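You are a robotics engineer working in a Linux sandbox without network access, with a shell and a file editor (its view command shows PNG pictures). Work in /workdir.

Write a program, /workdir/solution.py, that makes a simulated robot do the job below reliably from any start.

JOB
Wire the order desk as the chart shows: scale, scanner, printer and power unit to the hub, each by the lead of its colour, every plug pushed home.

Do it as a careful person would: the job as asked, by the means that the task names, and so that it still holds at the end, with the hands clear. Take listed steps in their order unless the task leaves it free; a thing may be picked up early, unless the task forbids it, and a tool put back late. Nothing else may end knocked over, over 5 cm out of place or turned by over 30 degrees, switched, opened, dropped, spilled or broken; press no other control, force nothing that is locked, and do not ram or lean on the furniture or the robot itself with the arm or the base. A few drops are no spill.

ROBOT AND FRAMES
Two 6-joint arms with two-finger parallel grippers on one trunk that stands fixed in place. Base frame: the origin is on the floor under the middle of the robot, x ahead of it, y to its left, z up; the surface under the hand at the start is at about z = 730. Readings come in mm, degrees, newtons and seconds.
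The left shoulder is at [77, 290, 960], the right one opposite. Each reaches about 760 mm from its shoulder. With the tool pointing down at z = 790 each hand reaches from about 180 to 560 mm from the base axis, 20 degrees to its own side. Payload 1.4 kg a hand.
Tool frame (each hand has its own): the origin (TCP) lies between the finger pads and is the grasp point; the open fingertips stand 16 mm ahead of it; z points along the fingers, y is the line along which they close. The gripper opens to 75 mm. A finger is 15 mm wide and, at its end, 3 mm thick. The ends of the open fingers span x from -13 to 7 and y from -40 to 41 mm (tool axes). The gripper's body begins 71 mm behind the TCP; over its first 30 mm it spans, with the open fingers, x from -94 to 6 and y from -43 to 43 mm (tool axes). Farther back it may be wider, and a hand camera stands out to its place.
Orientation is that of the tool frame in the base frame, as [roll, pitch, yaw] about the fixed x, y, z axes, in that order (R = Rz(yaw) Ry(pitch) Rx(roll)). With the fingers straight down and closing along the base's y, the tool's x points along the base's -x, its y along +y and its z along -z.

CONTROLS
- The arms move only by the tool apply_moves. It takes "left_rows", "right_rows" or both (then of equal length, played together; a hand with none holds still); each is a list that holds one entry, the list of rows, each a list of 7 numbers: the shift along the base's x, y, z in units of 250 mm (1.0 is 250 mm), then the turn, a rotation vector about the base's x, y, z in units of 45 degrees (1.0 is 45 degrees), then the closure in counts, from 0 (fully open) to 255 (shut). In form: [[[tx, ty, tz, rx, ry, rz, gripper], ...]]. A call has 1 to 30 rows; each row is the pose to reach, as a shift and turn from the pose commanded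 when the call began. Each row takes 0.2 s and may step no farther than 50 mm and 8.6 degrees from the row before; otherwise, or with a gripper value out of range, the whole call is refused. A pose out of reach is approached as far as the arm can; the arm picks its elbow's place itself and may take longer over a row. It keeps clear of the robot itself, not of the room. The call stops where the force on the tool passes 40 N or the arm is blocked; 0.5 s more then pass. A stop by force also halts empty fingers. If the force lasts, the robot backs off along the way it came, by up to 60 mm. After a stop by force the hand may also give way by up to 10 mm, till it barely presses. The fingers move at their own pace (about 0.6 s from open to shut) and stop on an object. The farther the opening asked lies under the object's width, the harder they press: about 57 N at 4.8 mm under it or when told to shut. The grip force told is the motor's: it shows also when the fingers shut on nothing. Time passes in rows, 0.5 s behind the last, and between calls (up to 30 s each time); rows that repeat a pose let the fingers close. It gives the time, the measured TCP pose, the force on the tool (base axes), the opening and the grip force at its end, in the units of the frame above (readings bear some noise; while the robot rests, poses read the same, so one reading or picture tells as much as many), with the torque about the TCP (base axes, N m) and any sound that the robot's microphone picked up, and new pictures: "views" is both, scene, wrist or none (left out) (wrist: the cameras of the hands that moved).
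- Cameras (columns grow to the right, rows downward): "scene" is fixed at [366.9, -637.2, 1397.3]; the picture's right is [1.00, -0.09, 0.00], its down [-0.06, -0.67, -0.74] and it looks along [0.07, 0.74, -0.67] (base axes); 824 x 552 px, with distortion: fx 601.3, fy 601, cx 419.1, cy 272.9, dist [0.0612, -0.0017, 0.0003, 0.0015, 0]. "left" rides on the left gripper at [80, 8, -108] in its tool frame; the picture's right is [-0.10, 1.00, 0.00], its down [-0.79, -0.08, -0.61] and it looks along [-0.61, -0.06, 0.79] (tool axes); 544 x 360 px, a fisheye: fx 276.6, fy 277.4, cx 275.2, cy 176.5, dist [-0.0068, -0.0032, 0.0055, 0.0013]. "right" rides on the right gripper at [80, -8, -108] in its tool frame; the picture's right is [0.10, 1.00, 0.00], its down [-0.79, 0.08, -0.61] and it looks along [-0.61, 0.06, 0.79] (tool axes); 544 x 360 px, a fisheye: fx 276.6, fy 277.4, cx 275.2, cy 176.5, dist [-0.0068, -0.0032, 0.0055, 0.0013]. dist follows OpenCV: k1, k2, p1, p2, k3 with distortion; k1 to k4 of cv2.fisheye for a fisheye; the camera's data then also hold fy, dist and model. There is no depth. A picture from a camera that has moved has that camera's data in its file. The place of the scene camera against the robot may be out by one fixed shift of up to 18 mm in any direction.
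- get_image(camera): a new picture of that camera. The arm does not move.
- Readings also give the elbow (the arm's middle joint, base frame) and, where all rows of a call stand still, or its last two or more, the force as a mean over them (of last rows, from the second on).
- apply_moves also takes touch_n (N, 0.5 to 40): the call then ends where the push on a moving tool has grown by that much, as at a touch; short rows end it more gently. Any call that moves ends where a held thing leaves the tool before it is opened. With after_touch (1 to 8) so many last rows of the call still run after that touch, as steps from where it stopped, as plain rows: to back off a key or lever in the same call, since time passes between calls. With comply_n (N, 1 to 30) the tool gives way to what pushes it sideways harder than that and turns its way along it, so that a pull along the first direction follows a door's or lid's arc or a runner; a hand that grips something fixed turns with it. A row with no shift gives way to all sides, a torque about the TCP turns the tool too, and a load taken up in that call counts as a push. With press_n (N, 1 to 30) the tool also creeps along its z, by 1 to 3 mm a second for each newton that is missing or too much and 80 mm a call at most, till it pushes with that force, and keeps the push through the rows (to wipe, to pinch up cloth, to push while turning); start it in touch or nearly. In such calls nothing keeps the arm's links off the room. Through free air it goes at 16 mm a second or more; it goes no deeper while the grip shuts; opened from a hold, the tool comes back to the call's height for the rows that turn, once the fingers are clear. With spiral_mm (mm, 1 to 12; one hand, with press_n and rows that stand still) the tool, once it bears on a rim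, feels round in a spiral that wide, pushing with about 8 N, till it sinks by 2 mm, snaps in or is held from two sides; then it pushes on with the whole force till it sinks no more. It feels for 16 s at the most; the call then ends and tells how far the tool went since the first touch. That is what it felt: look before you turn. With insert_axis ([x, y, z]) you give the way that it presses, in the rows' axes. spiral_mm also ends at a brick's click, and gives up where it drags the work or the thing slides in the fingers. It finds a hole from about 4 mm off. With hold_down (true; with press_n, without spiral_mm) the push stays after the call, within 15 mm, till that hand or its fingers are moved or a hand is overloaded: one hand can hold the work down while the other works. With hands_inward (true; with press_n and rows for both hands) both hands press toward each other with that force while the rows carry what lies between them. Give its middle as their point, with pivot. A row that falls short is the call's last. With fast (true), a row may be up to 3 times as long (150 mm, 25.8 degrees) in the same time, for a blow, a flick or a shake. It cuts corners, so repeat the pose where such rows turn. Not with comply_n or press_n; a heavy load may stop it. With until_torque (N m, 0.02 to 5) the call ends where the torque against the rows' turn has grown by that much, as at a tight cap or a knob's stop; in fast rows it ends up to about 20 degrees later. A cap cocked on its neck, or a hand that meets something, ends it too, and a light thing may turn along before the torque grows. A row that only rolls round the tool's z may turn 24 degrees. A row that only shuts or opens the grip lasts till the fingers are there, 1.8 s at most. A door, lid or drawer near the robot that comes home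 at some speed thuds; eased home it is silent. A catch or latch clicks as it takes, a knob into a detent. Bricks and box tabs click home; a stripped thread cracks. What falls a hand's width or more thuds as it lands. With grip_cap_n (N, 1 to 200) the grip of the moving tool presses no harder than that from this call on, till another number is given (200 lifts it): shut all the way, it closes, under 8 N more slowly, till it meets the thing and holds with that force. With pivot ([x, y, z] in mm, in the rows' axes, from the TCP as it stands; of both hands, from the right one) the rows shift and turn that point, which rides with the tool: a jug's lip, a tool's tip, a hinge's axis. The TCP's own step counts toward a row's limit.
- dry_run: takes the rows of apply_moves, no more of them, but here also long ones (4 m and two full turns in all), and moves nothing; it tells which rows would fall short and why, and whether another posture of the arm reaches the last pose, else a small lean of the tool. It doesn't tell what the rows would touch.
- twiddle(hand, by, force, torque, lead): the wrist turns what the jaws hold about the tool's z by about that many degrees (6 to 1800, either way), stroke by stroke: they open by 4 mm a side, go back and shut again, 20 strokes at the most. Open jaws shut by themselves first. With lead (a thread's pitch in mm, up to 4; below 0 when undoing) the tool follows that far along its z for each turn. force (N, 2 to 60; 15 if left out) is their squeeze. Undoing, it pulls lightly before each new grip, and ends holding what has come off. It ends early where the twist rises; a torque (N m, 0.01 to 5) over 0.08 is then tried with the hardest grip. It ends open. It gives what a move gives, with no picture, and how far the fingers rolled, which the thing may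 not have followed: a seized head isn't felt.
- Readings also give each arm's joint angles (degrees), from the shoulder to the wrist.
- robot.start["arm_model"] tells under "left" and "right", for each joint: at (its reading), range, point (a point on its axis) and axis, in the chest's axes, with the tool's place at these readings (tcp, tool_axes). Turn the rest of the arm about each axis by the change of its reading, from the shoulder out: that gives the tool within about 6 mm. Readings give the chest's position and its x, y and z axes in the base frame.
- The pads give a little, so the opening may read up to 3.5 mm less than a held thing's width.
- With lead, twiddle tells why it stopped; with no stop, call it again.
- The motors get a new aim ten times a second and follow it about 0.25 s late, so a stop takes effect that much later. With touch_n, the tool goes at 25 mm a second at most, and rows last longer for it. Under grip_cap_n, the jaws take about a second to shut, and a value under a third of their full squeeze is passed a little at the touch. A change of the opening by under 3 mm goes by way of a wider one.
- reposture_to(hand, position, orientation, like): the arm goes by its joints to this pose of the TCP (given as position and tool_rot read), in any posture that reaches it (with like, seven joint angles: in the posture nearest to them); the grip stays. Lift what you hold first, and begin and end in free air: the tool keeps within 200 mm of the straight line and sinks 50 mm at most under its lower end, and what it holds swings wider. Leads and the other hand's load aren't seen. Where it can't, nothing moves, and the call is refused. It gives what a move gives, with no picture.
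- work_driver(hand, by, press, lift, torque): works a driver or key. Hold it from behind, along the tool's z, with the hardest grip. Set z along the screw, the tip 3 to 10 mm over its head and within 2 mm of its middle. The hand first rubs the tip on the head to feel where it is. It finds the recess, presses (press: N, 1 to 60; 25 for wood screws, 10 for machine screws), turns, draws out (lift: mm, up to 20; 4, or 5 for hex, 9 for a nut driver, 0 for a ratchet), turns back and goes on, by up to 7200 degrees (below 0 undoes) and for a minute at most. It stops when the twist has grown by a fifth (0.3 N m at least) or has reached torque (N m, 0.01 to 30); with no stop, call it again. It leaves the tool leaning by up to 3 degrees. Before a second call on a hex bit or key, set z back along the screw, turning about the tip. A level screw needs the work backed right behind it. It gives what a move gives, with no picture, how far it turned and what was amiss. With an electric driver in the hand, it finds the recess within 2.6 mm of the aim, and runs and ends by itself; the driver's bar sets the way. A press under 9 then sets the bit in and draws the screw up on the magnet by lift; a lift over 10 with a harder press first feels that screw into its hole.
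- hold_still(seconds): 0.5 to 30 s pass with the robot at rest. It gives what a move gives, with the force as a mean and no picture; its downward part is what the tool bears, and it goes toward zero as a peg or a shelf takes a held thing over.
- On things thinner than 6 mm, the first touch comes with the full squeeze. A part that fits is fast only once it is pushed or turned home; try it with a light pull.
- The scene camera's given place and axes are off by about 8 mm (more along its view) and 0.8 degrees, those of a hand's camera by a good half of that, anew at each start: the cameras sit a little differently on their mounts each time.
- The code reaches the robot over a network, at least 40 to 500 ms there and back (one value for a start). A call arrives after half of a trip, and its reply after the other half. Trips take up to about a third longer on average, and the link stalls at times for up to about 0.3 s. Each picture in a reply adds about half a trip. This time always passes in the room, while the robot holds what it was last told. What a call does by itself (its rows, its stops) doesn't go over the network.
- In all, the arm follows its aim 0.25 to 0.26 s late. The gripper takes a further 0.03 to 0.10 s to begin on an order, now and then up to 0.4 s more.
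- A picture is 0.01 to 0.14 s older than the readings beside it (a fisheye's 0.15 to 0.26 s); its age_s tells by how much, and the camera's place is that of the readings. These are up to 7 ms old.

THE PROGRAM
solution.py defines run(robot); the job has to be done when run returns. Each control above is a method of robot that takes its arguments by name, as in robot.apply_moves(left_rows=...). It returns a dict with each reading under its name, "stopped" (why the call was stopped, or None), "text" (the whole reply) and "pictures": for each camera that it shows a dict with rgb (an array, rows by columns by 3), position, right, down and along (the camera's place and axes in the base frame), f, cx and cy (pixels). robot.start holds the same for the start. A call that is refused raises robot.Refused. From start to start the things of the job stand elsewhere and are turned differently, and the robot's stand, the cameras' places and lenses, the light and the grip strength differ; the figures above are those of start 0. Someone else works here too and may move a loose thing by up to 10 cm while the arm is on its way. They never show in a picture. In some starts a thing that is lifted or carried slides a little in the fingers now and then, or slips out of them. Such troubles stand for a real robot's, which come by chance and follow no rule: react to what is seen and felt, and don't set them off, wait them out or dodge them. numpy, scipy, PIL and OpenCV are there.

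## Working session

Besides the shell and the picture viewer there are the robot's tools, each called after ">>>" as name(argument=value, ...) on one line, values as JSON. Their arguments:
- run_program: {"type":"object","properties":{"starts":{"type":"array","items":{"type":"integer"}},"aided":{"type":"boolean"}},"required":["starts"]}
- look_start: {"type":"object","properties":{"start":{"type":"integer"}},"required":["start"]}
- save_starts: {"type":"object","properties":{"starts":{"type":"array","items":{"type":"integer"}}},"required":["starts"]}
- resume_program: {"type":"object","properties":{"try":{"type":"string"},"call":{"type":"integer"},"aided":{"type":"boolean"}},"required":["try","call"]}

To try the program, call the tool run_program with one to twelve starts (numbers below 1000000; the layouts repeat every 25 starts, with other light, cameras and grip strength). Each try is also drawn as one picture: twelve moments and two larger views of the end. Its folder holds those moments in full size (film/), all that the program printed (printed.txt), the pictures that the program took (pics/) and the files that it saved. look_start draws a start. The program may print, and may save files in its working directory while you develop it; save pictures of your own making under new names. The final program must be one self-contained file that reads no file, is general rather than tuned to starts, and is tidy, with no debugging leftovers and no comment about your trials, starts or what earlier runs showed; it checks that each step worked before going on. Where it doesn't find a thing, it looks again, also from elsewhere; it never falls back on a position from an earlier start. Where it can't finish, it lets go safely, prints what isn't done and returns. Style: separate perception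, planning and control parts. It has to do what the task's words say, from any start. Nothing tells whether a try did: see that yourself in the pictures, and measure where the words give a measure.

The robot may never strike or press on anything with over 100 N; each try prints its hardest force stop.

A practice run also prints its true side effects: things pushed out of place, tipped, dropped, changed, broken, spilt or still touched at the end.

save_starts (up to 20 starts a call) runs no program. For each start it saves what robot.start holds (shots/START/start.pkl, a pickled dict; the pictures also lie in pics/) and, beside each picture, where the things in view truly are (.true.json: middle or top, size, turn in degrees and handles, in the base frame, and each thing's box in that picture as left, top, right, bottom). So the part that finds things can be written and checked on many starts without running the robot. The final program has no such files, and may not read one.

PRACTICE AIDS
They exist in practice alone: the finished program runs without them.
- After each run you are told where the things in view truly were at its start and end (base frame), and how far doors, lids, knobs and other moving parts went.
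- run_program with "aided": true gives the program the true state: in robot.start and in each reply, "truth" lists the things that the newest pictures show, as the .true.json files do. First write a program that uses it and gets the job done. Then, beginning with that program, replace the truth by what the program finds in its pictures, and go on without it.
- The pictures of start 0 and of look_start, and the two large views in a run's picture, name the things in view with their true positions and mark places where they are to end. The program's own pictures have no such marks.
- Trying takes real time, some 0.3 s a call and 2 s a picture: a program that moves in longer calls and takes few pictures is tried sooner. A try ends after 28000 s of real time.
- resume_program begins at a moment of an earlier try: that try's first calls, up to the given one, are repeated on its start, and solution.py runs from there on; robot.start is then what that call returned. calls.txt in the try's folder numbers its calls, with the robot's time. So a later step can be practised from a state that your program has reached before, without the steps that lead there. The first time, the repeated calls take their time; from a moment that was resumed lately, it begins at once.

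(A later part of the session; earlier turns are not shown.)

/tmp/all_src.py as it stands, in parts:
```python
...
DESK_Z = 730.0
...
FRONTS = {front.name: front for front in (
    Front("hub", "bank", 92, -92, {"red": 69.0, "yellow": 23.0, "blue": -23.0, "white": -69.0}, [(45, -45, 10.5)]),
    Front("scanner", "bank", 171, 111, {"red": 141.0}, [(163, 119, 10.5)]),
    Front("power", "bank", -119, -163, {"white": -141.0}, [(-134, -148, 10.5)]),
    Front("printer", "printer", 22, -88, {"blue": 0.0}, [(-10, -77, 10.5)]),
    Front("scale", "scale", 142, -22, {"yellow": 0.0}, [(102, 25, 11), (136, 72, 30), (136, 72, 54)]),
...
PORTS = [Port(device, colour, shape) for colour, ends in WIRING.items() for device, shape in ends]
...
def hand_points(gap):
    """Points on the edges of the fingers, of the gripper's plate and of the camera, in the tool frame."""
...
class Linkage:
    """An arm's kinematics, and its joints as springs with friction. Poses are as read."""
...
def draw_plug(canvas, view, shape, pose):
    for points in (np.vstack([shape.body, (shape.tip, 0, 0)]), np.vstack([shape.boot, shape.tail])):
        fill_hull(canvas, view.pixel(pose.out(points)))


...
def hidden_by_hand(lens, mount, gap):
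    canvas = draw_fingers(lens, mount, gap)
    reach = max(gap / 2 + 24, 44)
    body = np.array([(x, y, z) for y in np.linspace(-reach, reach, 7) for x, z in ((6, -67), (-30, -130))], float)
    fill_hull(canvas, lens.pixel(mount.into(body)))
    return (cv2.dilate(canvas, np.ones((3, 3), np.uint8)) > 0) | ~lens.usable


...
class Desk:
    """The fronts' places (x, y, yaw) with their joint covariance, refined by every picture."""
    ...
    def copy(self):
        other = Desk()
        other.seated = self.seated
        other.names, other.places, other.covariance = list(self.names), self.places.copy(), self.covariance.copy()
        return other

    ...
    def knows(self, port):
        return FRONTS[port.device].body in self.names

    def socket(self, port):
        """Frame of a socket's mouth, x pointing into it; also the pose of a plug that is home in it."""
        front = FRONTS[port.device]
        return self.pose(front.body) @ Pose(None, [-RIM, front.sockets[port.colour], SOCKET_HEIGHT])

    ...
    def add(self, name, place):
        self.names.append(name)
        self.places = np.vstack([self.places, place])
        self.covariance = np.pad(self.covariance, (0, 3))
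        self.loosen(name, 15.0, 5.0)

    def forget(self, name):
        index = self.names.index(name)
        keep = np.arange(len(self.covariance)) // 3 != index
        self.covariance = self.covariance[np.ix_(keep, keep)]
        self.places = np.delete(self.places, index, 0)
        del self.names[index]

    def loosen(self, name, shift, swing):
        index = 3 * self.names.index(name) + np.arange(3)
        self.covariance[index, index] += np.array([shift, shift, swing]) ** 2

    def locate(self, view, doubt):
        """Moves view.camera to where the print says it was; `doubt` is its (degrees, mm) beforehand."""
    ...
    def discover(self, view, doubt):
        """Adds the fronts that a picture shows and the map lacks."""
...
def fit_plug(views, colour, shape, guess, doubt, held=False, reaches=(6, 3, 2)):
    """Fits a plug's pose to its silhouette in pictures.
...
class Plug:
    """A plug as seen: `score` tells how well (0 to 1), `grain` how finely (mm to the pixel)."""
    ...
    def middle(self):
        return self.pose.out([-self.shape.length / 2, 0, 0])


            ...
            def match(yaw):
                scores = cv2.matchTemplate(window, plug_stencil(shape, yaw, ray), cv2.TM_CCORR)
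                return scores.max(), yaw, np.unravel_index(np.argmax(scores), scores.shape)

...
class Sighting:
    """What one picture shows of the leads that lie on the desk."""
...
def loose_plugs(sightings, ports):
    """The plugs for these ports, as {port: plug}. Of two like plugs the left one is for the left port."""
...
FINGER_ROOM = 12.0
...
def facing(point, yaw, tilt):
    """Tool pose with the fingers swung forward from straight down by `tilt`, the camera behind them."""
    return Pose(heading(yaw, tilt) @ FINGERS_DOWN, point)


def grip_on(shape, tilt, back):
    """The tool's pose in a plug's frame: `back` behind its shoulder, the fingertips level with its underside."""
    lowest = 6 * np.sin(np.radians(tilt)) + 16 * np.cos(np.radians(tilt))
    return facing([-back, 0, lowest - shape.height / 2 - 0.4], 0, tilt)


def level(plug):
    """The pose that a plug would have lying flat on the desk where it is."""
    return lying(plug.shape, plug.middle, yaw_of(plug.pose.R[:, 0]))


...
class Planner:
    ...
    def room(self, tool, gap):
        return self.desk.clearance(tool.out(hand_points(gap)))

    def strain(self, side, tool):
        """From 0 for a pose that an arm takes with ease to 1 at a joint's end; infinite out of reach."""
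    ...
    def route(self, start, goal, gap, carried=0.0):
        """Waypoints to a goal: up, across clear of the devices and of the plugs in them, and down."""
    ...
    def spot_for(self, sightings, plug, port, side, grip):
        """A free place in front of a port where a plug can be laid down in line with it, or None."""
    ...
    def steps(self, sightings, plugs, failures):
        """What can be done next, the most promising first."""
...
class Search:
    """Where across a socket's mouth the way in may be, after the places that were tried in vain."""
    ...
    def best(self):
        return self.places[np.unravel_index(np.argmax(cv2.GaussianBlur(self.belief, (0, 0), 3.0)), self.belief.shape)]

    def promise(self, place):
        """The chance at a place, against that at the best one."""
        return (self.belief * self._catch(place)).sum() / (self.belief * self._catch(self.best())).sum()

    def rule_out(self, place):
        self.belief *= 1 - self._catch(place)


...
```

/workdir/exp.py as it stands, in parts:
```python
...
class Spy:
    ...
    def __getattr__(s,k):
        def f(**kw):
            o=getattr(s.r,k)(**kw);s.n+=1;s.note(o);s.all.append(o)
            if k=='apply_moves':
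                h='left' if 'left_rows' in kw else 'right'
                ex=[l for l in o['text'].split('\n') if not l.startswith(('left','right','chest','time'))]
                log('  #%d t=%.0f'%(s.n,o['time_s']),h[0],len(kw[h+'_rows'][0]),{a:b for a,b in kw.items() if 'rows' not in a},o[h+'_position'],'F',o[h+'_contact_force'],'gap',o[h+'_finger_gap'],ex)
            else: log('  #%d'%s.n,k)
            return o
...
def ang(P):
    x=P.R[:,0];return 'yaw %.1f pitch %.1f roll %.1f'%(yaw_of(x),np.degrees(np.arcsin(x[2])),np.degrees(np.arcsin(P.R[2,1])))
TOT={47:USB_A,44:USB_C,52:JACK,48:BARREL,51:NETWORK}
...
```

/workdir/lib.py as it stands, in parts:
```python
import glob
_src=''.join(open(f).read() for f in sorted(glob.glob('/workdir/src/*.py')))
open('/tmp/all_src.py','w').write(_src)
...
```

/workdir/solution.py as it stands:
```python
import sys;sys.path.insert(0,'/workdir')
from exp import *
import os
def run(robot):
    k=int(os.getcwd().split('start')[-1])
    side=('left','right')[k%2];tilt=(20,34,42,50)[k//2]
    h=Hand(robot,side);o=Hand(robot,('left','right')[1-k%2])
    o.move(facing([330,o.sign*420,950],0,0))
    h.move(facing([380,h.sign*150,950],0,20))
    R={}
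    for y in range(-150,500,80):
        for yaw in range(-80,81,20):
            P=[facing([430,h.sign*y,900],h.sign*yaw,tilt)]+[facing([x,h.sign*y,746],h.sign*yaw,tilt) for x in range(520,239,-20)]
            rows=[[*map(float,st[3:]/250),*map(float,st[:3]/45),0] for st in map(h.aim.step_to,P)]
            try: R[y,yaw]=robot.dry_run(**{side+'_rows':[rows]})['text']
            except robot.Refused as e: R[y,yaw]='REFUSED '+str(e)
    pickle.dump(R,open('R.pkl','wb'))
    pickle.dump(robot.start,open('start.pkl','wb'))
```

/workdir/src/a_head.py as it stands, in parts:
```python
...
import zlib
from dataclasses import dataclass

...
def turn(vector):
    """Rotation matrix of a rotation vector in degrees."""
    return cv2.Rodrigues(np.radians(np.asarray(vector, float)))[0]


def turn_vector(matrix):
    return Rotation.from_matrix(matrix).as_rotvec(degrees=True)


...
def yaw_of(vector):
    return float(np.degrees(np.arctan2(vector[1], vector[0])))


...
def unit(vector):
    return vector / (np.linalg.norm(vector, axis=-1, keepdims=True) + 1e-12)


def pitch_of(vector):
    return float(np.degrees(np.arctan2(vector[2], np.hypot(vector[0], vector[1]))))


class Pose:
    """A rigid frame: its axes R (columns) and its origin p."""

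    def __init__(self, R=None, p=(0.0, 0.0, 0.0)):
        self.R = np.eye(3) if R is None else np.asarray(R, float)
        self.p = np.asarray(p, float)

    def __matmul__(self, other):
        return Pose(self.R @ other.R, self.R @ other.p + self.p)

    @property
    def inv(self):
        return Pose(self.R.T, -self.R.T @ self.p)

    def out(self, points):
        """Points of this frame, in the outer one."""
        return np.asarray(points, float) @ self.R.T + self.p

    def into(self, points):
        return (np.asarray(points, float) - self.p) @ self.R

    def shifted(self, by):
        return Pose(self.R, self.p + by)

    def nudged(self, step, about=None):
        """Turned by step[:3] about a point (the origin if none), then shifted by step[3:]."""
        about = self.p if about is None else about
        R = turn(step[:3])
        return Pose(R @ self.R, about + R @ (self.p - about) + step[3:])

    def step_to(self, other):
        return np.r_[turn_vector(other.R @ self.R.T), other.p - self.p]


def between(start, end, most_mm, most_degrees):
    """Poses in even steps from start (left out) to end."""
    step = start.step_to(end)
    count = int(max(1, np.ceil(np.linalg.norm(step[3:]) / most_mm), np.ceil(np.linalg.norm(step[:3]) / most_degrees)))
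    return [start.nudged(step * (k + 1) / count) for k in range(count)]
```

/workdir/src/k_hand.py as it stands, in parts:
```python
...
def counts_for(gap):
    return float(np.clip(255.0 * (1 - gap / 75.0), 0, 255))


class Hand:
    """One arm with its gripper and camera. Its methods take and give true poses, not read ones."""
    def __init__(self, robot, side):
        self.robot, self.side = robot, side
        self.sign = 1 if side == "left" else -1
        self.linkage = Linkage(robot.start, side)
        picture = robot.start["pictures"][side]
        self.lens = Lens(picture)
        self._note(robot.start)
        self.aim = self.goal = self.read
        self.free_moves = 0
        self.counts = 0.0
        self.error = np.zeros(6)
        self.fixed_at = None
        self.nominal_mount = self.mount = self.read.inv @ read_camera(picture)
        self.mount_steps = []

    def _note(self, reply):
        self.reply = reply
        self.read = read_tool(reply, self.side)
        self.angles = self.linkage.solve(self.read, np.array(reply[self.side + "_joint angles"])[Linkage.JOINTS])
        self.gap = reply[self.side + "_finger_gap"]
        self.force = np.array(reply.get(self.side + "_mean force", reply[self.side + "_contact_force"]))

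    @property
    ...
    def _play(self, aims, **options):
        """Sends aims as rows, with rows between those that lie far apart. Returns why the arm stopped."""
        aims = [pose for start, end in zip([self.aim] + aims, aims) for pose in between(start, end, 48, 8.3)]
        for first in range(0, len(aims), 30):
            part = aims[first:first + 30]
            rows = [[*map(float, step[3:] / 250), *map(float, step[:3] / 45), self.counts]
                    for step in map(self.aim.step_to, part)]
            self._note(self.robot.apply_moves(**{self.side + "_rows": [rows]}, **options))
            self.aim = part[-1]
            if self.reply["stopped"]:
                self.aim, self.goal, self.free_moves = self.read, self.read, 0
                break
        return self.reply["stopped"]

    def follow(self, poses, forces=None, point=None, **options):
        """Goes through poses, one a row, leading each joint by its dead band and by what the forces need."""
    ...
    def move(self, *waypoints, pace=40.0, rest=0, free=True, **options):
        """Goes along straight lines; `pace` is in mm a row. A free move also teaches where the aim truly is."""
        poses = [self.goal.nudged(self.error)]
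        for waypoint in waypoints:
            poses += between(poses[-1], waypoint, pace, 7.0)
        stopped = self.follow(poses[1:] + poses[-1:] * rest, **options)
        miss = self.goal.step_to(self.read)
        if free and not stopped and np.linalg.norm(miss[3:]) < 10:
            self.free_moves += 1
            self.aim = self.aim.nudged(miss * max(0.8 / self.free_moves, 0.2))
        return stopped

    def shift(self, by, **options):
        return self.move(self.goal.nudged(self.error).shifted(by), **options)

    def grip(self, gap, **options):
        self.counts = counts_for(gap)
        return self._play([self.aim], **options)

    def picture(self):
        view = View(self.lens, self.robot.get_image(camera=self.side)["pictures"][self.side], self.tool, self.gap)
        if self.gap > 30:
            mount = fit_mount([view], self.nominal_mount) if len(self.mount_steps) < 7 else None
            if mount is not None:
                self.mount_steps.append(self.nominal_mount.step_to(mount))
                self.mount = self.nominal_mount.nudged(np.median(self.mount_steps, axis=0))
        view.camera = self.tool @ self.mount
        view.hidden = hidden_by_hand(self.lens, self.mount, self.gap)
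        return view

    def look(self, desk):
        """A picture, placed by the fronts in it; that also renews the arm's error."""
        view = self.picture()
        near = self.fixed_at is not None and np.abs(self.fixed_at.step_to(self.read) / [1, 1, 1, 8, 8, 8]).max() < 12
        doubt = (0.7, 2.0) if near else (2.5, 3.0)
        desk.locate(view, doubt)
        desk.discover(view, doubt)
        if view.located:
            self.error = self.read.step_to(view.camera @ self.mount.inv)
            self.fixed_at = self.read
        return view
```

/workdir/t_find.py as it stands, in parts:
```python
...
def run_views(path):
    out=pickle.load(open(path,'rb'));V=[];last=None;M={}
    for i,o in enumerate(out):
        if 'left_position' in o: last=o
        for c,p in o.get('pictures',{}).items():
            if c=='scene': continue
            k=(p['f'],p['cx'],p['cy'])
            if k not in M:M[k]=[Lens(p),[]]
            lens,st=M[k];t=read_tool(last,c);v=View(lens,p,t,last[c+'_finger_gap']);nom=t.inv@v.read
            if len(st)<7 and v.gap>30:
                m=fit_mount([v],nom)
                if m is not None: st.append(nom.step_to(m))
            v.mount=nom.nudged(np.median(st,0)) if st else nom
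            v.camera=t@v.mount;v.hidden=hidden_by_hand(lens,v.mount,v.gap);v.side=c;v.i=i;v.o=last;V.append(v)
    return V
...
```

```bash
cd /workdir; wc -l src/*.py; python -c "
from lib import *
print(PORTS[0], len(hand_points(20)), Search().best())"; grep -n "def \|^class " src/k_hand.py; sed -n '99,104p;196,212p' runs/010_start0/log.txt | cut -c1-200
```

```text
   90 src/a_head.py
   70 src/b_print.py
  129 src/b_things.py
   44 src/b_zarm.py
   82 src/c_view.py
  118 src/d_fronts.py
   67 src/e_hand.py
  180 src/f_desk.py
   88 src/g_plugs.py
  162 src/h_find.py
  160 src/i_plan.py
  111 src/k_hand.py
 1301 total
the red lead's plug in the scanner 196 [0. 0.]
7:def counts_for(gap):
11:class Hand:
14:    def __init__(self, robot, side):
29:    def _note(self, reply):
37:    def tool(self):
40:    def as_read(self, pose):
43:    def _play(self, aims, **options):
57:    def follow(self, poses, forces=None, point=None, **options):
71:    def move(self, *waypoints, pace=40.0, rest=0, free=True, **options):
83:    def shift(self, by, **options):
86:    def grip(self, gap, **options):
90:    def picture(self):
101:    def look(self, desk):
  #52 t=78 l 3 {} [519.2, 115.6, 787.6] F [-13.3, 2.2, -1.0] gap 15.5 ['heard: snap']
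push 12 [10.12  3.01  3.61] yaw 0.6 pitch 0.8 roll 0.5 [-13.3   2.2  -1. ]
  #53 t=80 l 3 {} [519.9, 116.3, 787.6] F [-17.2, 2.1, 3.4] gap 15.5 []
push 14 [10.76  3.61  3.47] yaw 0.2 pitch 0.4 roll 0.7 [-17.2   2.1   3.4]
  #54 t=81 l 3 {} [520.8, 116.4, 788.2] F [-18.7, 1.9, 0.5] gap 15.5 []
push 16 [11.6   3.71  3.93] yaw 0.3 pitch 0.1 roll 0.7 [-18.7   1.9   0.5]
push 6 [ 8.87 -3.99  0.63] yaw -0.6 pitch -0.1 roll -0.7 [-7.1  0.1  1.3]
  #101 t=150 r 3 {} [530.2, -169.6, 786.2] F [-9.0, -0.7, 3.0] gap 13.7 []
push 7 [ 9.68 -4.2   0.98] yaw -0.5 pitch -0.2 roll -0.8 [-9.  -0.7  3. ]
  #102 t=151 r 3 {} [530.4, -170.0, 786.3] F [-9.6, -0.2, 1.7] gap 13.7 []
push 8 [ 9.93 -4.57  1.08] yaw -0.5 pitch -0.2 roll -0.9 [-9.6 -0.2  1.7]
  #103 t=152 r 3 {} [531.5, -170.1, 786.3] F [-13.1, -0.7, 1.6] gap 13.7 []
push 10 [11.08 -4.66  1.25] yaw -0.7 pitch 0.1 roll -0.7 [-13.1  -0.7   1.6]
  #104 t=154 r 3 {} [535.3, -171.1, 787.1] F [-12.5, 1.3, 0.8] gap 13.7 ['heard: snap']
push 12 [15.04 -5.17  2.26] yaw -0.7 pitch 0.5 roll -0.7 [-12.5   1.3   0.8]
  #105 t=155 r 3 {} [536.3, -171.5, 787.4] F [-18.1, -0.9, 0.9] gap 13.7 []
push 14 [16.01 -5.47  2.34] yaw -0.7 pitch 0.1 roll -0.7 [-18.1  -0.9   0.9]
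  #106 t=157 r 3 {} [532.9, -169.4, 785.3] F [0.2, 0.7, -0.8] gap 13.7 ['stops so far: 1', 'stopped in row 3 (right hand): the arm was blocked; the commanded pose is now the measured one']
push 16 [12.21 -3.66 -0.3 ] yaw -0.4 pitch -0.9 roll -0.8 [ 0.2  0.7 -0.8]
  #107 get_image
   check {'hub': 8, 'power': 9, 'printer': 9} err [-1.66  1.97  1.59  1.89 -2.07 -4.54] slip [ 0.2   0.26 -1.43] [-0.63  3.69  0.21] share 0.53
   TIP [11.47 -0.75 -2.48] shoulder [-2.49 -0.77 -1.38] yaw 0.1 pitch -4.5 roll -1.3
  #108 t=160 r 6 {} [532.8, -169.0, 785.2] F [-1.1, 0.0, 0.4] gap 13.7 ['stops so far: 1']
```

```bash
cd /workdir; python - <<'E'
k=open('/workdir/src/k_hand.py').read()
k=k.replace('''        self.mount_steps = []

''','''        self.mount_steps = []
        self.load = None
        self.snapped = False

''')
k=k.replace('''        self.force = np.array(reply.get(self.side + "_mean force", reply[self.side + "_contact_force"]))
''','''        self.snapped = getattr(self, "snapped", False) or "snap" in reply.get("text", "").partition("heard:")[2]
''')
k=k.replace('''    def as_read(self, pose):''','''    @property
    def target(self):
        """Where the tool was last told to be."""
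        return self.goal.nudged(self.error)

    def as_read(self, pose):''')
k=k.replace('''    def _play(self, aims, **options):''','''    def _rows(self, aims):
        rows = [[*map(float, step[3:] / 250), *map(float, step[:3] / 45), self.counts] for step in map(self.aim.step_to, aims)]
        return {self.side + "_rows": [rows]}

    def can_reach(self, poses):
        return "fall short" not in self.robot.dry_run(**self._rows(map(self.as_read, poses)))["text"]

    def _play(self, aims, **options):''')
k=k.replace('''            rows = [[*map(float, step[3:] / 250), *map(float, step[:3] / 45), self.counts]
                    for step in map(self.aim.step_to, part)]
            self._note(self.robot.apply_moves(**{self.side + "_rows": [rows]}, **options))
''','''            self._note(self.robot.apply_moves(**self._rows(part), **options))
''')
k=k.replace("poses = [self.goal.nudged(self.error)]","poses = [self.target]").replace("self.move(self.goal.nudged(self.error).shifted(by), **options)","self.move(self.target.shifted(by), **options)")
k=k.replace('''        for waypoint in waypoints:
            poses += between(poses[-1], waypoint, pace, 7.0)
''','''        for waypoint in waypoints:
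            if waypoint is waypoints[-1] or np.abs(poses[-1].step_to(waypoint)).max() > 1:
                poses += between(poses[-1], waypoint, pace, 7.0)
''')
k=k.replace('''        view.hidden = hidden_by_hand(self.lens, self.mount, self.gap)
''','''        hidden = hidden_by_hand(self.lens, self.mount, self.gap).astype(np.uint8)
        if self.load is not None:
            draw_plug(hidden, view, self.load.shape, self.tool @ self.load.pose)
        view.hidden = view.covered = hidden > 0
''')
k=k.replace("if self.gap > 30:","if self.gap > 45:")
k=k.replace('''            self.fixed_at = self.read
        return view''','''            self.fixed_at = self.read
        note_look(self, view, desk)
        return view''')
open('/workdir/src/k_hand.py','w').write(k)
E
cat > src/l_job.py <<'E'


# ======================================================================================
# Control: the job
# ======================================================================================

class Setback(Exception):
    """A step did not work out; the job goes on with a fresh look."""


class Insertion:
    """Brings the plug in a hand home: touches till the tip finds the way in, then pushes till it snaps."""

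    FLEX = 0.26
    TRY_FORCE, HOME_FORCE = 5.0, 14.0

    def __init__(self, hand, socket):
        self.hand, self.socket = hand, socket
        self.force = 0.0

    @property
    def tip(self):
        """The plug's tip in the socket's frame, allowing for how the arm bends under its push."""
        load = self.hand.load
        return (self.socket.inv @ self.hand.tool @ load.pose).out([load.shape.tip - self.FLEX * self.force, 0, 0])

    def tool_for(self, depth, across=(0.0, 0.0)):
        load = self.hand.load
        return self.socket @ Pose(None, [depth - load.shape.tip, *across]) @ load.pose.inv

    def _run(self, poses, forces):
        point = self.hand.load.pose.out([self.hand.load.shape.tip, 0, 0])
        stopped = self.hand.follow(poses, [self.socket.R @ (force * np.array([1.0, 0, 0]) if np.isscalar(force) else force)
                                           for force in forces], point)
        self.force = 0.0 if stopped else float(np.ravel(forces[-1])[0])

    def push(self, *forces):
        tip = self.tip
        self._run([self.tool_for(tip[0] + 1, tip[1:] * (self.force < 1))] * len(forces), forces)

    def relax(self):
        if self.force:
            self.push(*(self.force * share for share in (0.6, 0.3, 0.1, 0.0)))

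    def touch(self, across):
        """Backs off the face, if it is on it, and comes in lightly."""
        depths = [-3, -4, -4, -2.5, -1, 0.3, 1.6, 3]
        easing = [0.5 * self.force, 0.0] if self.force else []
        self._run([self.hand.target] * len(easing) + [self.tool_for(depth, across) for depth in depths],
                  easing + [0.0] * len(depths))

    def find_way(self, search, touches):
        correction = -0.6 * self.tip[1:]
        for _ in range(touches):
            wanted = search.best()
            self.touch(wanted + correction)
            touched = self.tip
            correction = np.clip(correction + 0.5 * (wanted - touched[1:]), -6, 6)
            note("  touch", wanted, touched, "promise %.2f" % search.promise(touched[1:]))
            if search.promise(touched[1:]) > 0.15 or touched[0] > 1.2:
                self.push(2.0, 3.5, self.TRY_FORCE, self.TRY_FORCE)
                note("   try", self.tip)
                if self.tip[0] > 3.0 or self.tip[0] - touched[0] > 2.0:
                    if self.drive_home():
                        note("ENTERED", self.hand.side, self.hand.load.shape.name, touched)
                        return True
                    self.hand.move(self.tool_for(-8, touched[1:]), pace=3, free=False)
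                search.rule_out(touched[1:])
        self.relax()
        return False

    def drive_home(self):
        self.hand.snapped = False
        self.push(7.0, 9.0, 10.5, 12.0, 13.0, self.HOME_FORCE)
        note("   home", self.tip, self.hand.snapped)
        if not self.hand.snapped and self.tip[0] > 2.5:
            rocking = [np.array([self.HOME_FORCE, y, z]) for y, z in ((1.5, 0), (0, 1.5), (-1.5, 0), (0, -1.5))]
            self.push(8.0, 12.0, *rocking, self.HOME_FORCE + 1.5, self.HOME_FORCE + 1.5)
            note("   rock", self.tip, self.hand.snapped)
        self.relax()
        note("   relaxed", self.tip)
        return self.hand.snapped


class Job:
    STATIONS = (("left", 110), ("left", 300), ("right", -70), ("right", -260))
    OTHER_STATIONS = (("left", 20), ("left", 200), ("left", 390), ("right", 30), ("right", -170), ("right", -350))
    MOST_STEPS = 40

    def __init__(self, robot):
        self.hands = {side: Hand(robot, side) for side in ("left", "right")}
        self.desk = Desk()
        self.planner = Planner(self.desk, {side: hand.linkage for side, hand in self.hands.items()})
        self.sightings = {}
        self.failures = Counter()

    @property
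    def open_ports(self):
        return [port for port in PORTS if port not in self.desk.seated]

    # ---- moving about and looking

    def travel(self, hand, goal, **options):
        other = self.hands["right" if hand.side == "left" else "left"]
        limit = hand.sign * goal.p[1] - 300
        if hand.sign * other.target.p[1] > limit:
            other.move(facing([310, hand.sign * (limit - 50), max(other.target.p[2], DESK_Z + 140)], 0, 15))
        carried = 40.0 if hand.load is not None else 0.0
        if hand.move(*self.planner.route(hand.target, goal, hand.gap, carried), rest=1, **options):
            raise Setback("the arm was stopped on its way")

    def look_from(self, station, back=150.0, tilt=18.0):
        hand, bank = self.hands[station[0]], self.desk.pose("bank")
        point = bank.out([-back, station[1], 140])
        hand.counts = counts_for(75)
        self.travel(hand, facing([max(point[0], 290), *point[1:]], 0, tilt))
        return hand.look(self.desk)

    def find_bank(self):
        for y, tilt, z in ((150, 0, 880), (120, 22, 870), (220, 30, 850), (120, 35, 830)):
            for hand in self.hands.values():
                hand.move(facing([290 + tilt, hand.sign * y, z], 0, tilt), rest=1)
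                hand.look(self.desk)
            if "bank" in self.desk.names:
                return True
        return False

    def survey(self):
        """The loose plugs by port, from the usual stations, and from others while something is missing."""
        def found():
            return loose_plugs(self.sightings.values(), self.open_ports)

        def complete():
            return len(found()) == len(self.open_ports) and all(map(self.desk.knows, PORTS))

        wanted = [self.desk.pose("bank").into(self.desk.socket(port).p)[1] for port in self.open_ports if self.desk.knows(port)]
        for station in self.STATIONS + self.OTHER_STATIONS:
            near = station in self.STATIONS and any(abs(y - station[1]) < 130 for y in wanted)
            if station not in self.sightings and (near or not complete()):
                if station in self.OTHER_STATIONS and not self.may_show_more(station, found()):
                    continue
                view = self.look_from(station) if station in self.STATIONS else self.look_from(station, 175, 10)
                self.sightings[station] = Sighting(view, self.desk)
        return found()

    def may_show_more(self, station, plugs):
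        missing = [port for port in PORTS if not self.desk.knows(port) or (port in self.open_ports and port not in plugs)]
        return any((station[1] > -100) if port.colour in ("red", "yellow") else (station[1] < 100) for port in missing)

    def disturb(self, *points):
        """Forgets what was seen near the places where a lead has been moved."""
        sides = self.desk.pose("bank").into(np.array(points))[:, 1]
        self.sightings = {station: sighting for station, sighting in self.sightings.items()
                          if not sides.min() - 260 < station[1] < sides.max() + 260}

    # ---- handling a plug

    def sight(self, hand, plug):
        """The plug again, from close by."""
        view = hand.look(self.desk)
        near = [other for other in Sighting(view, self.desk, [plug.colour]).plugs
                if np.linalg.norm(other.middle - plug.middle) < 30]
        note("  sight", [(other.shape.name, round(other.score, 2), other.middle - plug.middle) for other in near])
        best = max(near, key=lambda other: other.score + 0.08 * (other.shape is plug.shape), default=None)
        if best is None or best.shape is not plug.shape:
            raise Setback("the plug is not where it was seen")
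        return best

    def fetch(self, hand, step):
        """Takes a plug from the desk and lifts it."""
        plug, opening = step.plug, step.plug.shape.width + FINGER_ROOM
        hand.counts = counts_for(opening)
        for attempt in range(3):
            grasp = level(plug) @ step.grip
            hover = grasp.shifted([0, 0, 38] - 6 * level(plug).R[:, 0])
            if not hand.can_reach([hover, grasp]) or self.planner.room(grasp, opening) < 2:
                raise Setback("the plug is out of reach")
            if attempt == 0:
                self.travel(hand, hover)
            else:
                hand.move(hover, pace=15, rest=1)
            plug = self.sight(hand, plug)
            off = hand.tool.step_to((level(plug) @ step.grip).shifted([0, 0, 38]))
            if np.linalg.norm(off[:3]) < 9 and np.linalg.norm(off[3:]) < 16:
                break
        grasp = level(plug) @ step.grip
        hand.move(grasp.shifted([0, 0, 16]), pace=12)
        hand.move(grasp.shifted([0, 0, 6]), pace=5)
        hand.move(grasp.shifted([0, 0, 0.4]), pace=2, free=False)
        note("  down", level(plug).into(hand.tool.p) - step.grip.p, "pitch %.1f" % pitch_of(plug.pose.R[:, 0]))
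        before = hand.tool
        hand.grip(0)
        in_hand = before.inv @ level(plug)
        squared = turn([0, turn_vector(step.grip.R @ in_hand.R)[1], 0])
        hand.load = Plug(plug.colour, plug.shape, Pose(step.grip.R.T @ squared, in_hand.p * [1, 0, 1]), 1.0, 0.0)
        self.check_load(hand, (0.5, 1.0, 1.0, 2.5, 0.8, 1.2), (6, 3, 2))
        hand.shift([0, 0, 20], pace=8)

    def check_load(self, hand, doubt=(0.4, 0.6, 0.4, 0.6, 0.3, 0.4), reaches=(3, 2)):
        """Looks, and renews the plug's place in the fingers. Returns the picture."""
        load = hand.load
        if not -3.0 < hand.gap - load.shape.width < 1.5:
            raise Setback("the fingers do not hold the plug")
        view = hand.look(self.desk)
        tool = view.camera @ hand.mount.inv
        pose, share = fit_plug([view], load.colour, load.shape, tool @ load.pose, doubt, True, reaches)
        slipped, slipped_share = fit_plug([view], load.colour, load.shape, tool @ load.pose, (1, 8, 1, 4, 0.5, 4), True, (10, 6, 3, 2))
        note_load(hand, view, tool, pose, share, slipped, slipped_share)
        if slipped_share > share + 0.15:
            pose, share = slipped, slipped_share
        if share < 0.35:
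            raise Setback("the plug is not seen in the fingers")
        load.pose = tool.inv @ pose
        return view

    def let_go(self, hand):
        width = hand.load.shape.width if hand.load is not None else hand.gap
        hand.grip(width + FINGER_ROOM)
        hand.load = None
        forward = unit(hand.tool.R[:, 2] * [1, 1, 0])
        hand.shift([0, 0, 34] - 22 * forward * (hand.tool.p[2] > DESK_Z + 30), pace=12, rest=1)

    def lay_down(self, hand, spot):
        tool = spot @ hand.load.pose.inv
        self.travel(hand, tool.shifted([0, 0, 20]), pace=25)
        hand.look(self.desk)
        hand.move(tool.shifted([0, 0, 7]), pace=6)
        hand.move(tool.shifted([0, 0, 1]), pace=2, free=False)
        self.let_go(hand)

    def plug_in(self, hand, port):
        body = FRONTS[port.device].body
        if body != "bank":
            self.desk.loosen(body, 1.5, 0.7)
        self.travel(hand, Insertion(hand, self.desk.socket(port)).tool_for(-40, (0, 22)), pace=25)
        view = self.check_load(hand)
        if not view.located or (body != "bank" and view.good.get(port.device, 0) < 4):
            if body != "bank":
                self.desk.forget(body)
            raise Setback("the socket is not seen")
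        search = Search()
        for _ in range(4):
            hand.move(Insertion(hand, self.desk.socket(port)).tool_for(-8), pace=10, rest=1)
            self.check_load(hand)
            insertion = Insertion(hand, self.desk.socket(port))
            note("  before", insertion.tip, "room %.1f" % self.planner.room(insertion.tool_for(port.shape.tip), hand.gap))
            if insertion.find_way(search, 6):
                note_home(self, hand, port)
                self.desk.seated.add(port)
                self.let_go(hand)
                note_seat(self, hand, port)
                return
            if body != "bank":
                self.desk.loosen(body, 1.0, 0.5)
        hand.move(insertion.tool_for(-30), pace=8)
        raise Setback("the plug does not go in")

    def recover(self, hand, step):
        """After a setback: lays down what the hand holds, and gets clear."""
        if hand.load is not None and hand.gap > 3 and hand.tool.p[2] > DESK_Z + 30:
            spot = level(step.plug)
            if self.desk.knows(step.port):
                spot = self.planner.spot_for(self.sightings.values(), step.plug, step.port, hand.side, hand.load.pose.inv) or spot
            self.lay_down(hand, spot)
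        elif hand.load is not None:
            self.let_go(hand)

    def carry_out(self, step):
        hand = self.hands[step.side]
        note_step(self, step)
        try:
            self.fetch(hand, step)
            if step.spot is None:
                self.plug_in(hand, step.port)
            else:
                self.lay_down(hand, step.spot)
                self.failures[step.key] += 1
        except Setback as setback:
            note("SETBACK", setback)
            self.failures[step.key] += 1
            self.recover(hand, step)
        self.disturb(step.plug.middle, hand.tool.p)

    def run(self):
        if not self.find_bank():
            return
        for _ in range(self.MOST_STEPS):
            if not self.open_ports:
                break
            checkpoint(self)
            plugs = self.survey()
            note_plugs(self, plugs)
            step = next(self.planner.steps(list(self.sightings.values()), plugs, self.failures), None)
            if step is None:
                break
            self.carry_out(step)
        for station in self.STATIONS:
            note_all_seats(self, self.look_from(station))


def run(robot):
    robot = Spy(robot)
    job = Job(robot)
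    job = resumed(job, robot)
    job.run()
    for port in job.open_ports:
        print(f"Not done: {port}.")
E
sed -i 's/^from dataclasses import dataclass/from collections import Counter\nfrom dataclasses import dataclass/' src/a_head.py
cat > shim.py <<'E'


# ---- dev shim
import pickle, os, time
np.set_printoptions(precision=2, suppress=True, linewidth=220)
_F = None
_S = dict(n=0, t=0, truth=[], looks=[], t0=time.time())
RESUME = None
def note(*a):
    global _F
    if _F is None: _F = open('log.txt', 'w')
    print(*a, file=_F, flush=True)
class Spy:
    def __init__(s, r): s.r = r; s.start = r.start; s.Refused = r.Refused
    def __getattr__(s, k):
        def f(**kw):
            o = getattr(s.r, k)(**kw); _S['n'] += 1
            if 'time_s' in o: _S['t'] = o['time_s']
            if o.get('truth'): _S['truth'] = o['truth']
            if k == 'apply_moves':
                h = 'left' if 'left_rows' in kw else 'right'
                ex = [l for l in o['text'].split('\n') if not l.startswith(('left', 'right', 'chest', 'time', 'stops so'))]
                note('    #%d t=%.0f' % (_S['n'], o['time_s']), h[0], len(kw[h + '_rows'][0]), o[h + '_position'], 'F', o[h + '_contact_force'], 'gap', o[h + '_finger_gap'], ex or '')
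            elif k == 'dry_run' and 'short' in o['text']: note('    #%d' % _S['n'], o['text'][:200])
            return o
        return f
def ang(P): return 'yaw %.1f pitch %.1f roll %.1f' % (yaw_of(P.R[:, 0]), pitch_of(P.R[:, 0]), pitch_of(P.R[:, 1]))
def _p(P): return (P.R, P.p)
def note_look(hand, view, desk):
    note('   look #%d' % _S['n'], hand.side[0], view.located and view.good, hand.error)
    _S['looks'].append(dict(n=_S['n'], side=hand.side, camera=_p(view.camera), mount=_p(hand.mount), read=_p(hand.read), gap=hand.gap, located=view.located,
        names=list(desk.names), places=desk.places.copy(), cov=desk.covariance.copy(), seated=[PORTS.index(p) for p in desk.seated], truth=_S['truth'],
        load=hand.load and (hand.load.colour, hand.load.shape.name, _p(hand.load.pose))))
    pickle.dump(_S['looks'], open('looks.pkl', 'wb'))
def note_load(hand, view, tool, pose, share, slipped, slipped_share):
    d = lambda P: (lambda Q: '%s %s' % (Q.p.round(1), turn_vector(Q.R).round(1)))((tool @ hand.load.pose).inv @ P)
    note('  load gap %.1f' % hand.gap, 'tight %.2f' % share, d(pose), 'loose %.2f' % slipped_share, d(slipped))
def note_step(job, step):
    g = step.grip
    note('STEP #%d t=%.0f real=%.0f' % (_S['n'], _S['t'], time.time() - _S['t0']), step.port.colour, step.port.device, step.side, 'tilt %.0f' % (90 + pitch_of(g.R[:, 2]) if g.R[0, 2] > 0 else -90 - pitch_of(g.R[:, 2])), 'cost %.1f' % step.cost,
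         step.plug.middle.round(0), 'yaw %.0f' % yaw_of(step.plug.pose.R[:, 0]), 'RELAY %s' % step.spot.p.round(0) if step.spot is not None else '')
def note_plugs(job, plugs):
    note('PLUGS', ' '.join('%s/%s(%d,%d|%d|%.2f)' % (q.colour[0], q.device[:3], *p.middle[:2], yaw_of(p.pose.R[:, 0]), p.score) for q, p in plugs.items()), 'missing', [q.colour + q.device for q in job.open_ports if q not in plugs])
    note(' map', job.desk.names, job.desk.places.round(1).tolist())
def note_home(job, hand, port):
    job.check_load(hand)
    Q = job.desk.socket(port).inv @ hand.tool @ hand.load.pose
    note('HOME', port.colour, port.device, hand.side, Q.p, ang(Q))
def _seat(job, view, port):
    S = job.desk.socket(port)
    P, share = fit_plug([view], port.colour, port.shape, S, (0.5, 1, 1, 4, 0.7, 0.7), False, (4, 2))
    return '%s/%s %s %.2f' % (port.colour[0], port.device[:3], S.into(P.p).round(1), share)
def note_seat(job, hand, port): note('SEAT', _seat(job, hand.look(job.desk), port))
def note_all_seats(job, view): note('SEATS', ' | '.join(_seat(job, view, p) for p in PORTS if job.desk.knows(p)))
def _state(o):
    return {k: (('Pose', v.R, v.p) if isinstance(v, Pose) else v) for k, v in vars(o).items() if k not in ('robot', 'lens', 'linkage', 'reply', 'load')}
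def checkpoint(job):
    d = job.desk
    pickle.dump(dict(hands={s: _state(h) for s, h in job.hands.items()}, desk=(d.names, d.places, d.covariance, [PORTS.index(p) for p in d.seated]), n=_S['n']), open('ck_%d.pkl' % _S['n'], 'wb'))
    note('CHECKPOINT', _S['n'])
def resumed(job, robot):
    if RESUME:
        c = pickle.load(open(RESUME, 'rb')); _S['n'] = c['n']
        for s, h in job.hands.items():
            for k, v in c['hands'][s].items(): setattr(h, k, Pose(v[1], v[2]) if isinstance(v, tuple) and v[0] == 'Pose' else v)
        d = job.desk; d.names, d.places, d.covariance = c['desk'][:3]; d.seated.update(PORTS[i] for i in c['desk'][3])
        job.find_bank = lambda: True
    return job
E
cat > build.py <<'E'
import glob,sys,re
src=''.join(open(f).read() for f in sorted(glob.glob('/workdir/src/*.py')))
if sys.argv[1]=='dev':
    shim=open('/workdir/shim.py').read()
    if len(sys.argv)>2: shim=shim.replace('RESUME = None','RESUME = %r'%sys.argv[2])
    src+=shim
else:
    src=''.join(l for l in src.splitlines(True) if not re.match(r'\s*(note\w*\(|checkpoint\(|robot = Spy|job = resumed)',l))
compile(src,'solution.py','exec')
open('/workdir/solution.py','w').write(src);print(len(src.splitlines()),'lines')
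E
python build.py dev; python - <<'E'
from lib import *
from t_find import *
import time
V=run_views('runs/011_start1/all.pkl')[:8];D=Desk()
for v in V*2: D.locate(v,(2.5,3.));D.discover(v,(2.5,3.))
st=pickle.load(open('shots/1/start.pkl','rb'))
P=Planner(D,{s:Linkage(st,s) for s in('left','right')})
t=time.time();S=[Sighting(v,D) for v in V[2:]];pl=loose_plugs(S,PORTS);print(time.time()-t,len(pl))
t=time.time()
for i,s in enumerate(P.steps(S,pl,Counter())):
    if i<12: print(s.port,s.side,round(s.cost,1),s.grip.p,s.plug.middle,s.spot is not None and s.spot.p,time.time()-t)
    else: break
for p in PORTS: print(p,[round(P.room(D.socket(p)@grip_on(p.shape,t,b),p.shape.width+4),1) for t,b in((42,23),(46,25),(50,27))],[round(P.strain(s,D.socket(p)@grip_on(p.shape,42,23)),2) for s in('left','right')])
E
```

```text
1694 lines
4.315990686416626 8
the red lead's plug in the scanner left 0.5 [-27.     0.     8.71] [410.6  -48.11 736.1 ] False 0.8138186931610107
the blue lead's plug in the printer right 0.6 [-23.     0.     9.96] [ 389.74 -380.1   735.85] False 0.8141682147979736
the red lead's plug in the hub left 0.8 [-25.     0.    10.43] [ 383.22 -118.37  734.9 ] False 0.8142828941345215
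the red lead's plug in the hub left 0.8 [-23.     0.    10.91] [ 383.22 -118.37  734.9 ] False 0.8143758773803711
the blue lead's plug in the printer right 1.0 [-25.     0.     9.48] [ 389.74 -380.1   735.85] False 0.814460039138794
the red lead's plug in the hub left 1.0 [-27.     0.     9.88] [ 383.22 -118.37  734.9 ] False 0.8145644664764404
the yellow lead's plug in the scale left 1.5 [-23.     0.    11.36] [344.2  318.32 734.53] False 0.8146495819091797
the red lead's plug in the hub right 1.5 [-25.     0.    10.43] [ 383.22 -118.37  734.9 ] False 0.8147330284118652
the red lead's plug in the hub right 1.6 [-23.     0.    10.91] [ 383.22 -118.37  734.9 ] False 0.8148105144500732
the blue lead's plug in the printer right 1.6 [-27.     0.     8.93] [ 389.74 -380.1   735.85] False 0.8148841857910156
the white lead's plug in the hub right 1.6 [-23.     0.     9.56] [390.77  -9.95 736.27] False 0.8149583339691162
the red lead's plug in the hub right 1.7 [-27.     0.     9.88] [ 383.22 -118.37  734.9 ] False 0.8150320053100586
the red lead's plug in the scanner [np.float64(-9.6), np.float64(-3.4), np.float64(5.9)] [0.0, 0.0]
the red lead's plug in the hub [np.float64(3.8), np.float64(9.0), np.float64(10.7)] [0.0, 0.0]
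the white lead's plug in the hub [np.float64(11.1), np.float64(12.8), np.float64(14.3)] [0.0, 0.0]
the white lead's plug in the power [np.float64(11.1), np.float64(12.8), np.float64(14.3)] [inf, 0.0]
the yellow lead's plug in the scale [np.float64(8.7), np.float64(8.8), np.float64(9.0)] [0.0, inf]
the yellow lead's plug in the hub [np.float64(11.1), np.float64(12.8), np.float64(14.3)] [0.0, 0.0]
the blue lead's plug in the hub [np.float64(11.1), np.float64(12.8), np.float64(14.3)] [0.0, 0.0]
the blue lead's plug in the printer [np.float64(10.9), np.float64(12.8), np.float64(14.3)] [inf, 0.0]
```

>>> run_program(starts=[0,1,14,19], aided=true)

```text
start 0: the program ran to its end; ended at 1154 s after 762 calls; force stops 87, the hardest at 61 N; side effects: none; picture: runs/013_start0/film.png
truly, at the start (base frame, mm): red lead middle [350.0, 150.0, 733.0]; red plug middle [445.0, 164.0, 736.0], turned -104.0 degrees; red plug middle [426.0, 95.0, 735.0], turned -103.0 degrees; yellow lead middle [396.0, 335.0, 732.0]; yellow plug middle [500.0, 415.0, 734.0], turned -95.0 degrees; yellow plug middle [486.0, 239.0, 735.0], turned -95.0 degrees; blue lead middle [348.0, -180.0, 732.0]; blue plug middle [433.0, -283.0, 736.0], turned -99.0 degrees; blue plug middle [462.0, -109.0, 736.0], turned -99.0 degrees; white lead middle [397.0, 35.0, 733.0]; white plug middle [477.0, -14.0, 736.0], turned -99.0 degrees; white plug middle [489.0, 56.0, 736.0], turned -100.0 degrees; slip printer middle [635.0, -228.0, 794.0], turned -97.0 degrees
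truly, at the end (base frame, mm): red lead middle [435.0, 155.0, 757.0]; red plug middle [523.0, 190.0, 770.0], turned -89.0 degrees; red plug middle [520.0, 119.0, 770.0], turned -90.0 degrees; yellow lead middle [425.0, 185.0, 732.0]; yellow plug middle [502.0, 266.0, 734.0], turned -78.0 degrees; yellow plug middle [491.0, 219.0, 735.0], turned -15.0 degrees; blue lead middle [434.0, -70.0, 753.0]; blue plug middle [539.0, -172.0, 770.0], turned -97.0 degrees; blue plug middle [522.0, 26.0, 770.0], turned -87.0 degrees; white lead middle [436.0, -58.0, 754.0]; white plug middle [521.0, -91.0, 770.0], turned -90.0 degrees; white plug middle [521.0, -19.0, 770.0], turned -90.0 degrees; slip printer middle [635.0, -228.0, 794.0], turned -97.0 degrees; postal scale middle [660.0, 344.0, 768.0], turned -76.0 degrees
Not done: the yellow lead's plug in the scale.
Not done: the yellow lead's plug in the hub.

start 1: the program ran to its end; ended at 867 s after 581 calls; force stops 0; side effects: none; picture: runs/013_start1/film.png
truly, at the start (base frame, mm): red lead middle [307.0, -57.0, 736.0]; red plug middle [405.0, -50.0, 736.0], turned -109.0 degrees; red plug middle [374.0, -120.0, 735.0], turned -107.0 degrees; yellow lead middle [244.0, 230.0, 732.0]; yellow plug middle [342.0, 317.0, 734.0], turned -91.0 degrees; yellow plug middle [341.0, 141.0, 735.0], turned -91.0 degrees; blue lead middle [266.0, -309.0, 732.0]; blue plug middle [378.0, -381.0, 736.0], turned -82.0 degrees; blue plug middle [352.0, -207.0, 736.0], turned -82.0 degrees; white lead middle [310.0, -58.0, 733.0]; white plug middle [407.0, -84.0, 736.0], turned -87.0 degrees; white plug middle [384.0, -12.0, 736.0], turned -83.0 degrees; slip printer middle [563.0, -307.0,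 794.0], turned -84.0 degrees; postal scale middle [576.0, 231.0, 768.0], turned -91.0 degrees
truly, at the end (base frame, mm): red lead middle [334.0, 55.0, 759.0]; red plug middle [422.0, 91.0, 770.0], turned -90.0 degrees; red plug middle [420.0, 19.0, 770.0], turned -91.0 degrees; yellow lead middle [352.0, 81.0, 778.0]; yellow plug middle [469.0, 168.0, 770.0], turned -91.0 degrees; yellow plug middle [420.0, -27.0, 770.0], turned -90.0 degrees; blue lead middle [347.0, -182.0, 748.0]; blue plug middle [457.0, -273.0, 770.0], turned -83.0 degrees; blue plug middle [422.0, -73.0, 770.0], turned -89.0 degrees; white lead middle [336.0, -155.0, 756.0]; white plug middle [420.0, -191.0, 769.0], turned -91.0 degrees; white plug middle [421.0, -119.0, 770.0], turned -90.0 degrees; slip printer middle [563.0, -307.0, 794.0], turned -84.0 degrees; postal scale middle [576.0, 231.0, 768.0], turned -91.0 degrees

start 14: the program ran to its end; ended at 730 s after 484 calls; force stops 0; side effects: none; picture: runs/013_start14/film.png
truly, at the start (base frame, mm): red lead middle [301.0, 50.0, 733.0]; red plug middle [392.0, 80.0, 736.0], turned -94.0 degrees; red plug middle [385.0, 8.0, 735.0], turned -94.0 degrees; yellow lead middle [283.0, 213.0, 732.0]; yellow plug middle [369.0, 312.0, 734.0], turned -83.0 degrees; yellow plug middle [390.0, 137.0, 735.0], turned -83.0 degrees; blue lead middle [305.0, -254.0, 732.0]; blue plug middle [374.0, -368.0, 736.0], turned -108.0 degrees; blue plug middle [428.0, -200.0, 736.0], turned -108.0 degrees; white lead middle [321.0, -110.0, 733.0]; white plug middle [415.0, -113.0, 736.0], turned -70.0 degrees; white plug middle [390.0, -46.0, 736.0], turned -70.0 degrees; slip printer middle [554.0, -330.0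, 794.0], turned -99.0 degrees; postal scale middle [557.0, 223.0, 768.0], turned -91.0 degrees
truly, at the end (base frame, mm): red lead middle [385.0, 53.0, 757.0]; red plug middle [472.0, 90.0, 770.0], turned -89.0 degrees; red plug middle [470.0, 18.0, 770.0], turned -89.0 degrees; yellow lead middle [367.0, 64.0, 748.0]; yellow plug middle [450.0, 161.0, 769.0], turned -91.0 degrees; yellow plug middle [470.0, -28.0, 770.0], turned -89.0 degrees; blue lead middle [370.0, -166.0, 747.0]; blue plug middle [459.0, -271.0, 769.0], turned -99.0 degrees; blue plug middle [471.0, -72.0, 769.0], turned -93.0 degrees; white lead middle [377.0, -212.0, 759.0]; white plug middle [446.0, -199.0, 736.0], turned -57.0 degrees; white plug middle [471.0, -191.0, 770.0], turned -90.0 degrees; slip printer middle [554.0, -330.0, 794.0], turned -99.0 degrees; postal scale middle [557.0, 223.0, 768.0], turned -91.0 degrees

start 19: the program ran to its end; ended at 844 s after 510 calls; force stops 1, the hardest at 40 N; side effects: none; picture: runs/013_start19/film.png
truly, at the start (base frame, mm): red lead middle [282.0, 23.0, 733.0]; red plug middle [362.0, 76.0, 736.0], turned -78.0 degrees; red plug middle [374.0, 6.0, 735.0], turned -78.0 degrees; yellow lead middle [298.0, 214.0, 732.0]; yellow plug middle [383.0, 314.0, 734.0], turned -83.0 degrees; yellow plug middle [406.0, 140.0, 735.0], turned -83.0 degrees; blue lead middle [325.0, -303.0, 732.0]; blue plug middle [432.0, -382.0, 736.0], turned -85.0 degrees; blue plug middle [417.0, -207.0, 736.0], turned -85.0 degrees; white lead middle [363.0, -108.0, 733.0]; white plug middle [448.0, -148.0, 736.0], turned -93.0 degrees; white plug middle [451.0, -77.0, 736.0], turned -93.0 degrees; slip printer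 middle [573.0, -330.0, 794.0], turned -97.0 degrees; postal scale middle [557.0, 242.0, 768.0], turned -87.0 degrees
truly, at the end (base frame, mm): red lead middle [387.0, 50.0, 751.0]; red plug middle [473.0, 90.0, 770.0], turned -89.0 degrees; red plug middle [470.0, 19.0, 770.0], turned -90.0 degrees; yellow lead middle [369.0, 66.0, 749.0]; yellow plug middle [454.0, 171.0, 769.0], turned -83.0 degrees; yellow plug middle [470.0, -27.0, 770.0], turned -90.0 degrees; blue lead middle [379.0, -169.0, 748.0]; blue plug middle [476.0, -273.0, 770.0], turned -97.0 degrees; blue plug middle [472.0, -73.0, 770.0], turned -90.0 degrees; white lead middle [386.0, -154.0, 752.0]; white plug middle [470.0, -191.0, 769.0], turned -89.0 degrees; white plug middle [471.0, -119.0, 770.0], turned -91.0 degrees; postal scale middle [558.0, 242.0, 768.0], turned -87.0 degrees; slip printer middle [573.0, -330.0, 794.0], turned -97.0 degrees
```

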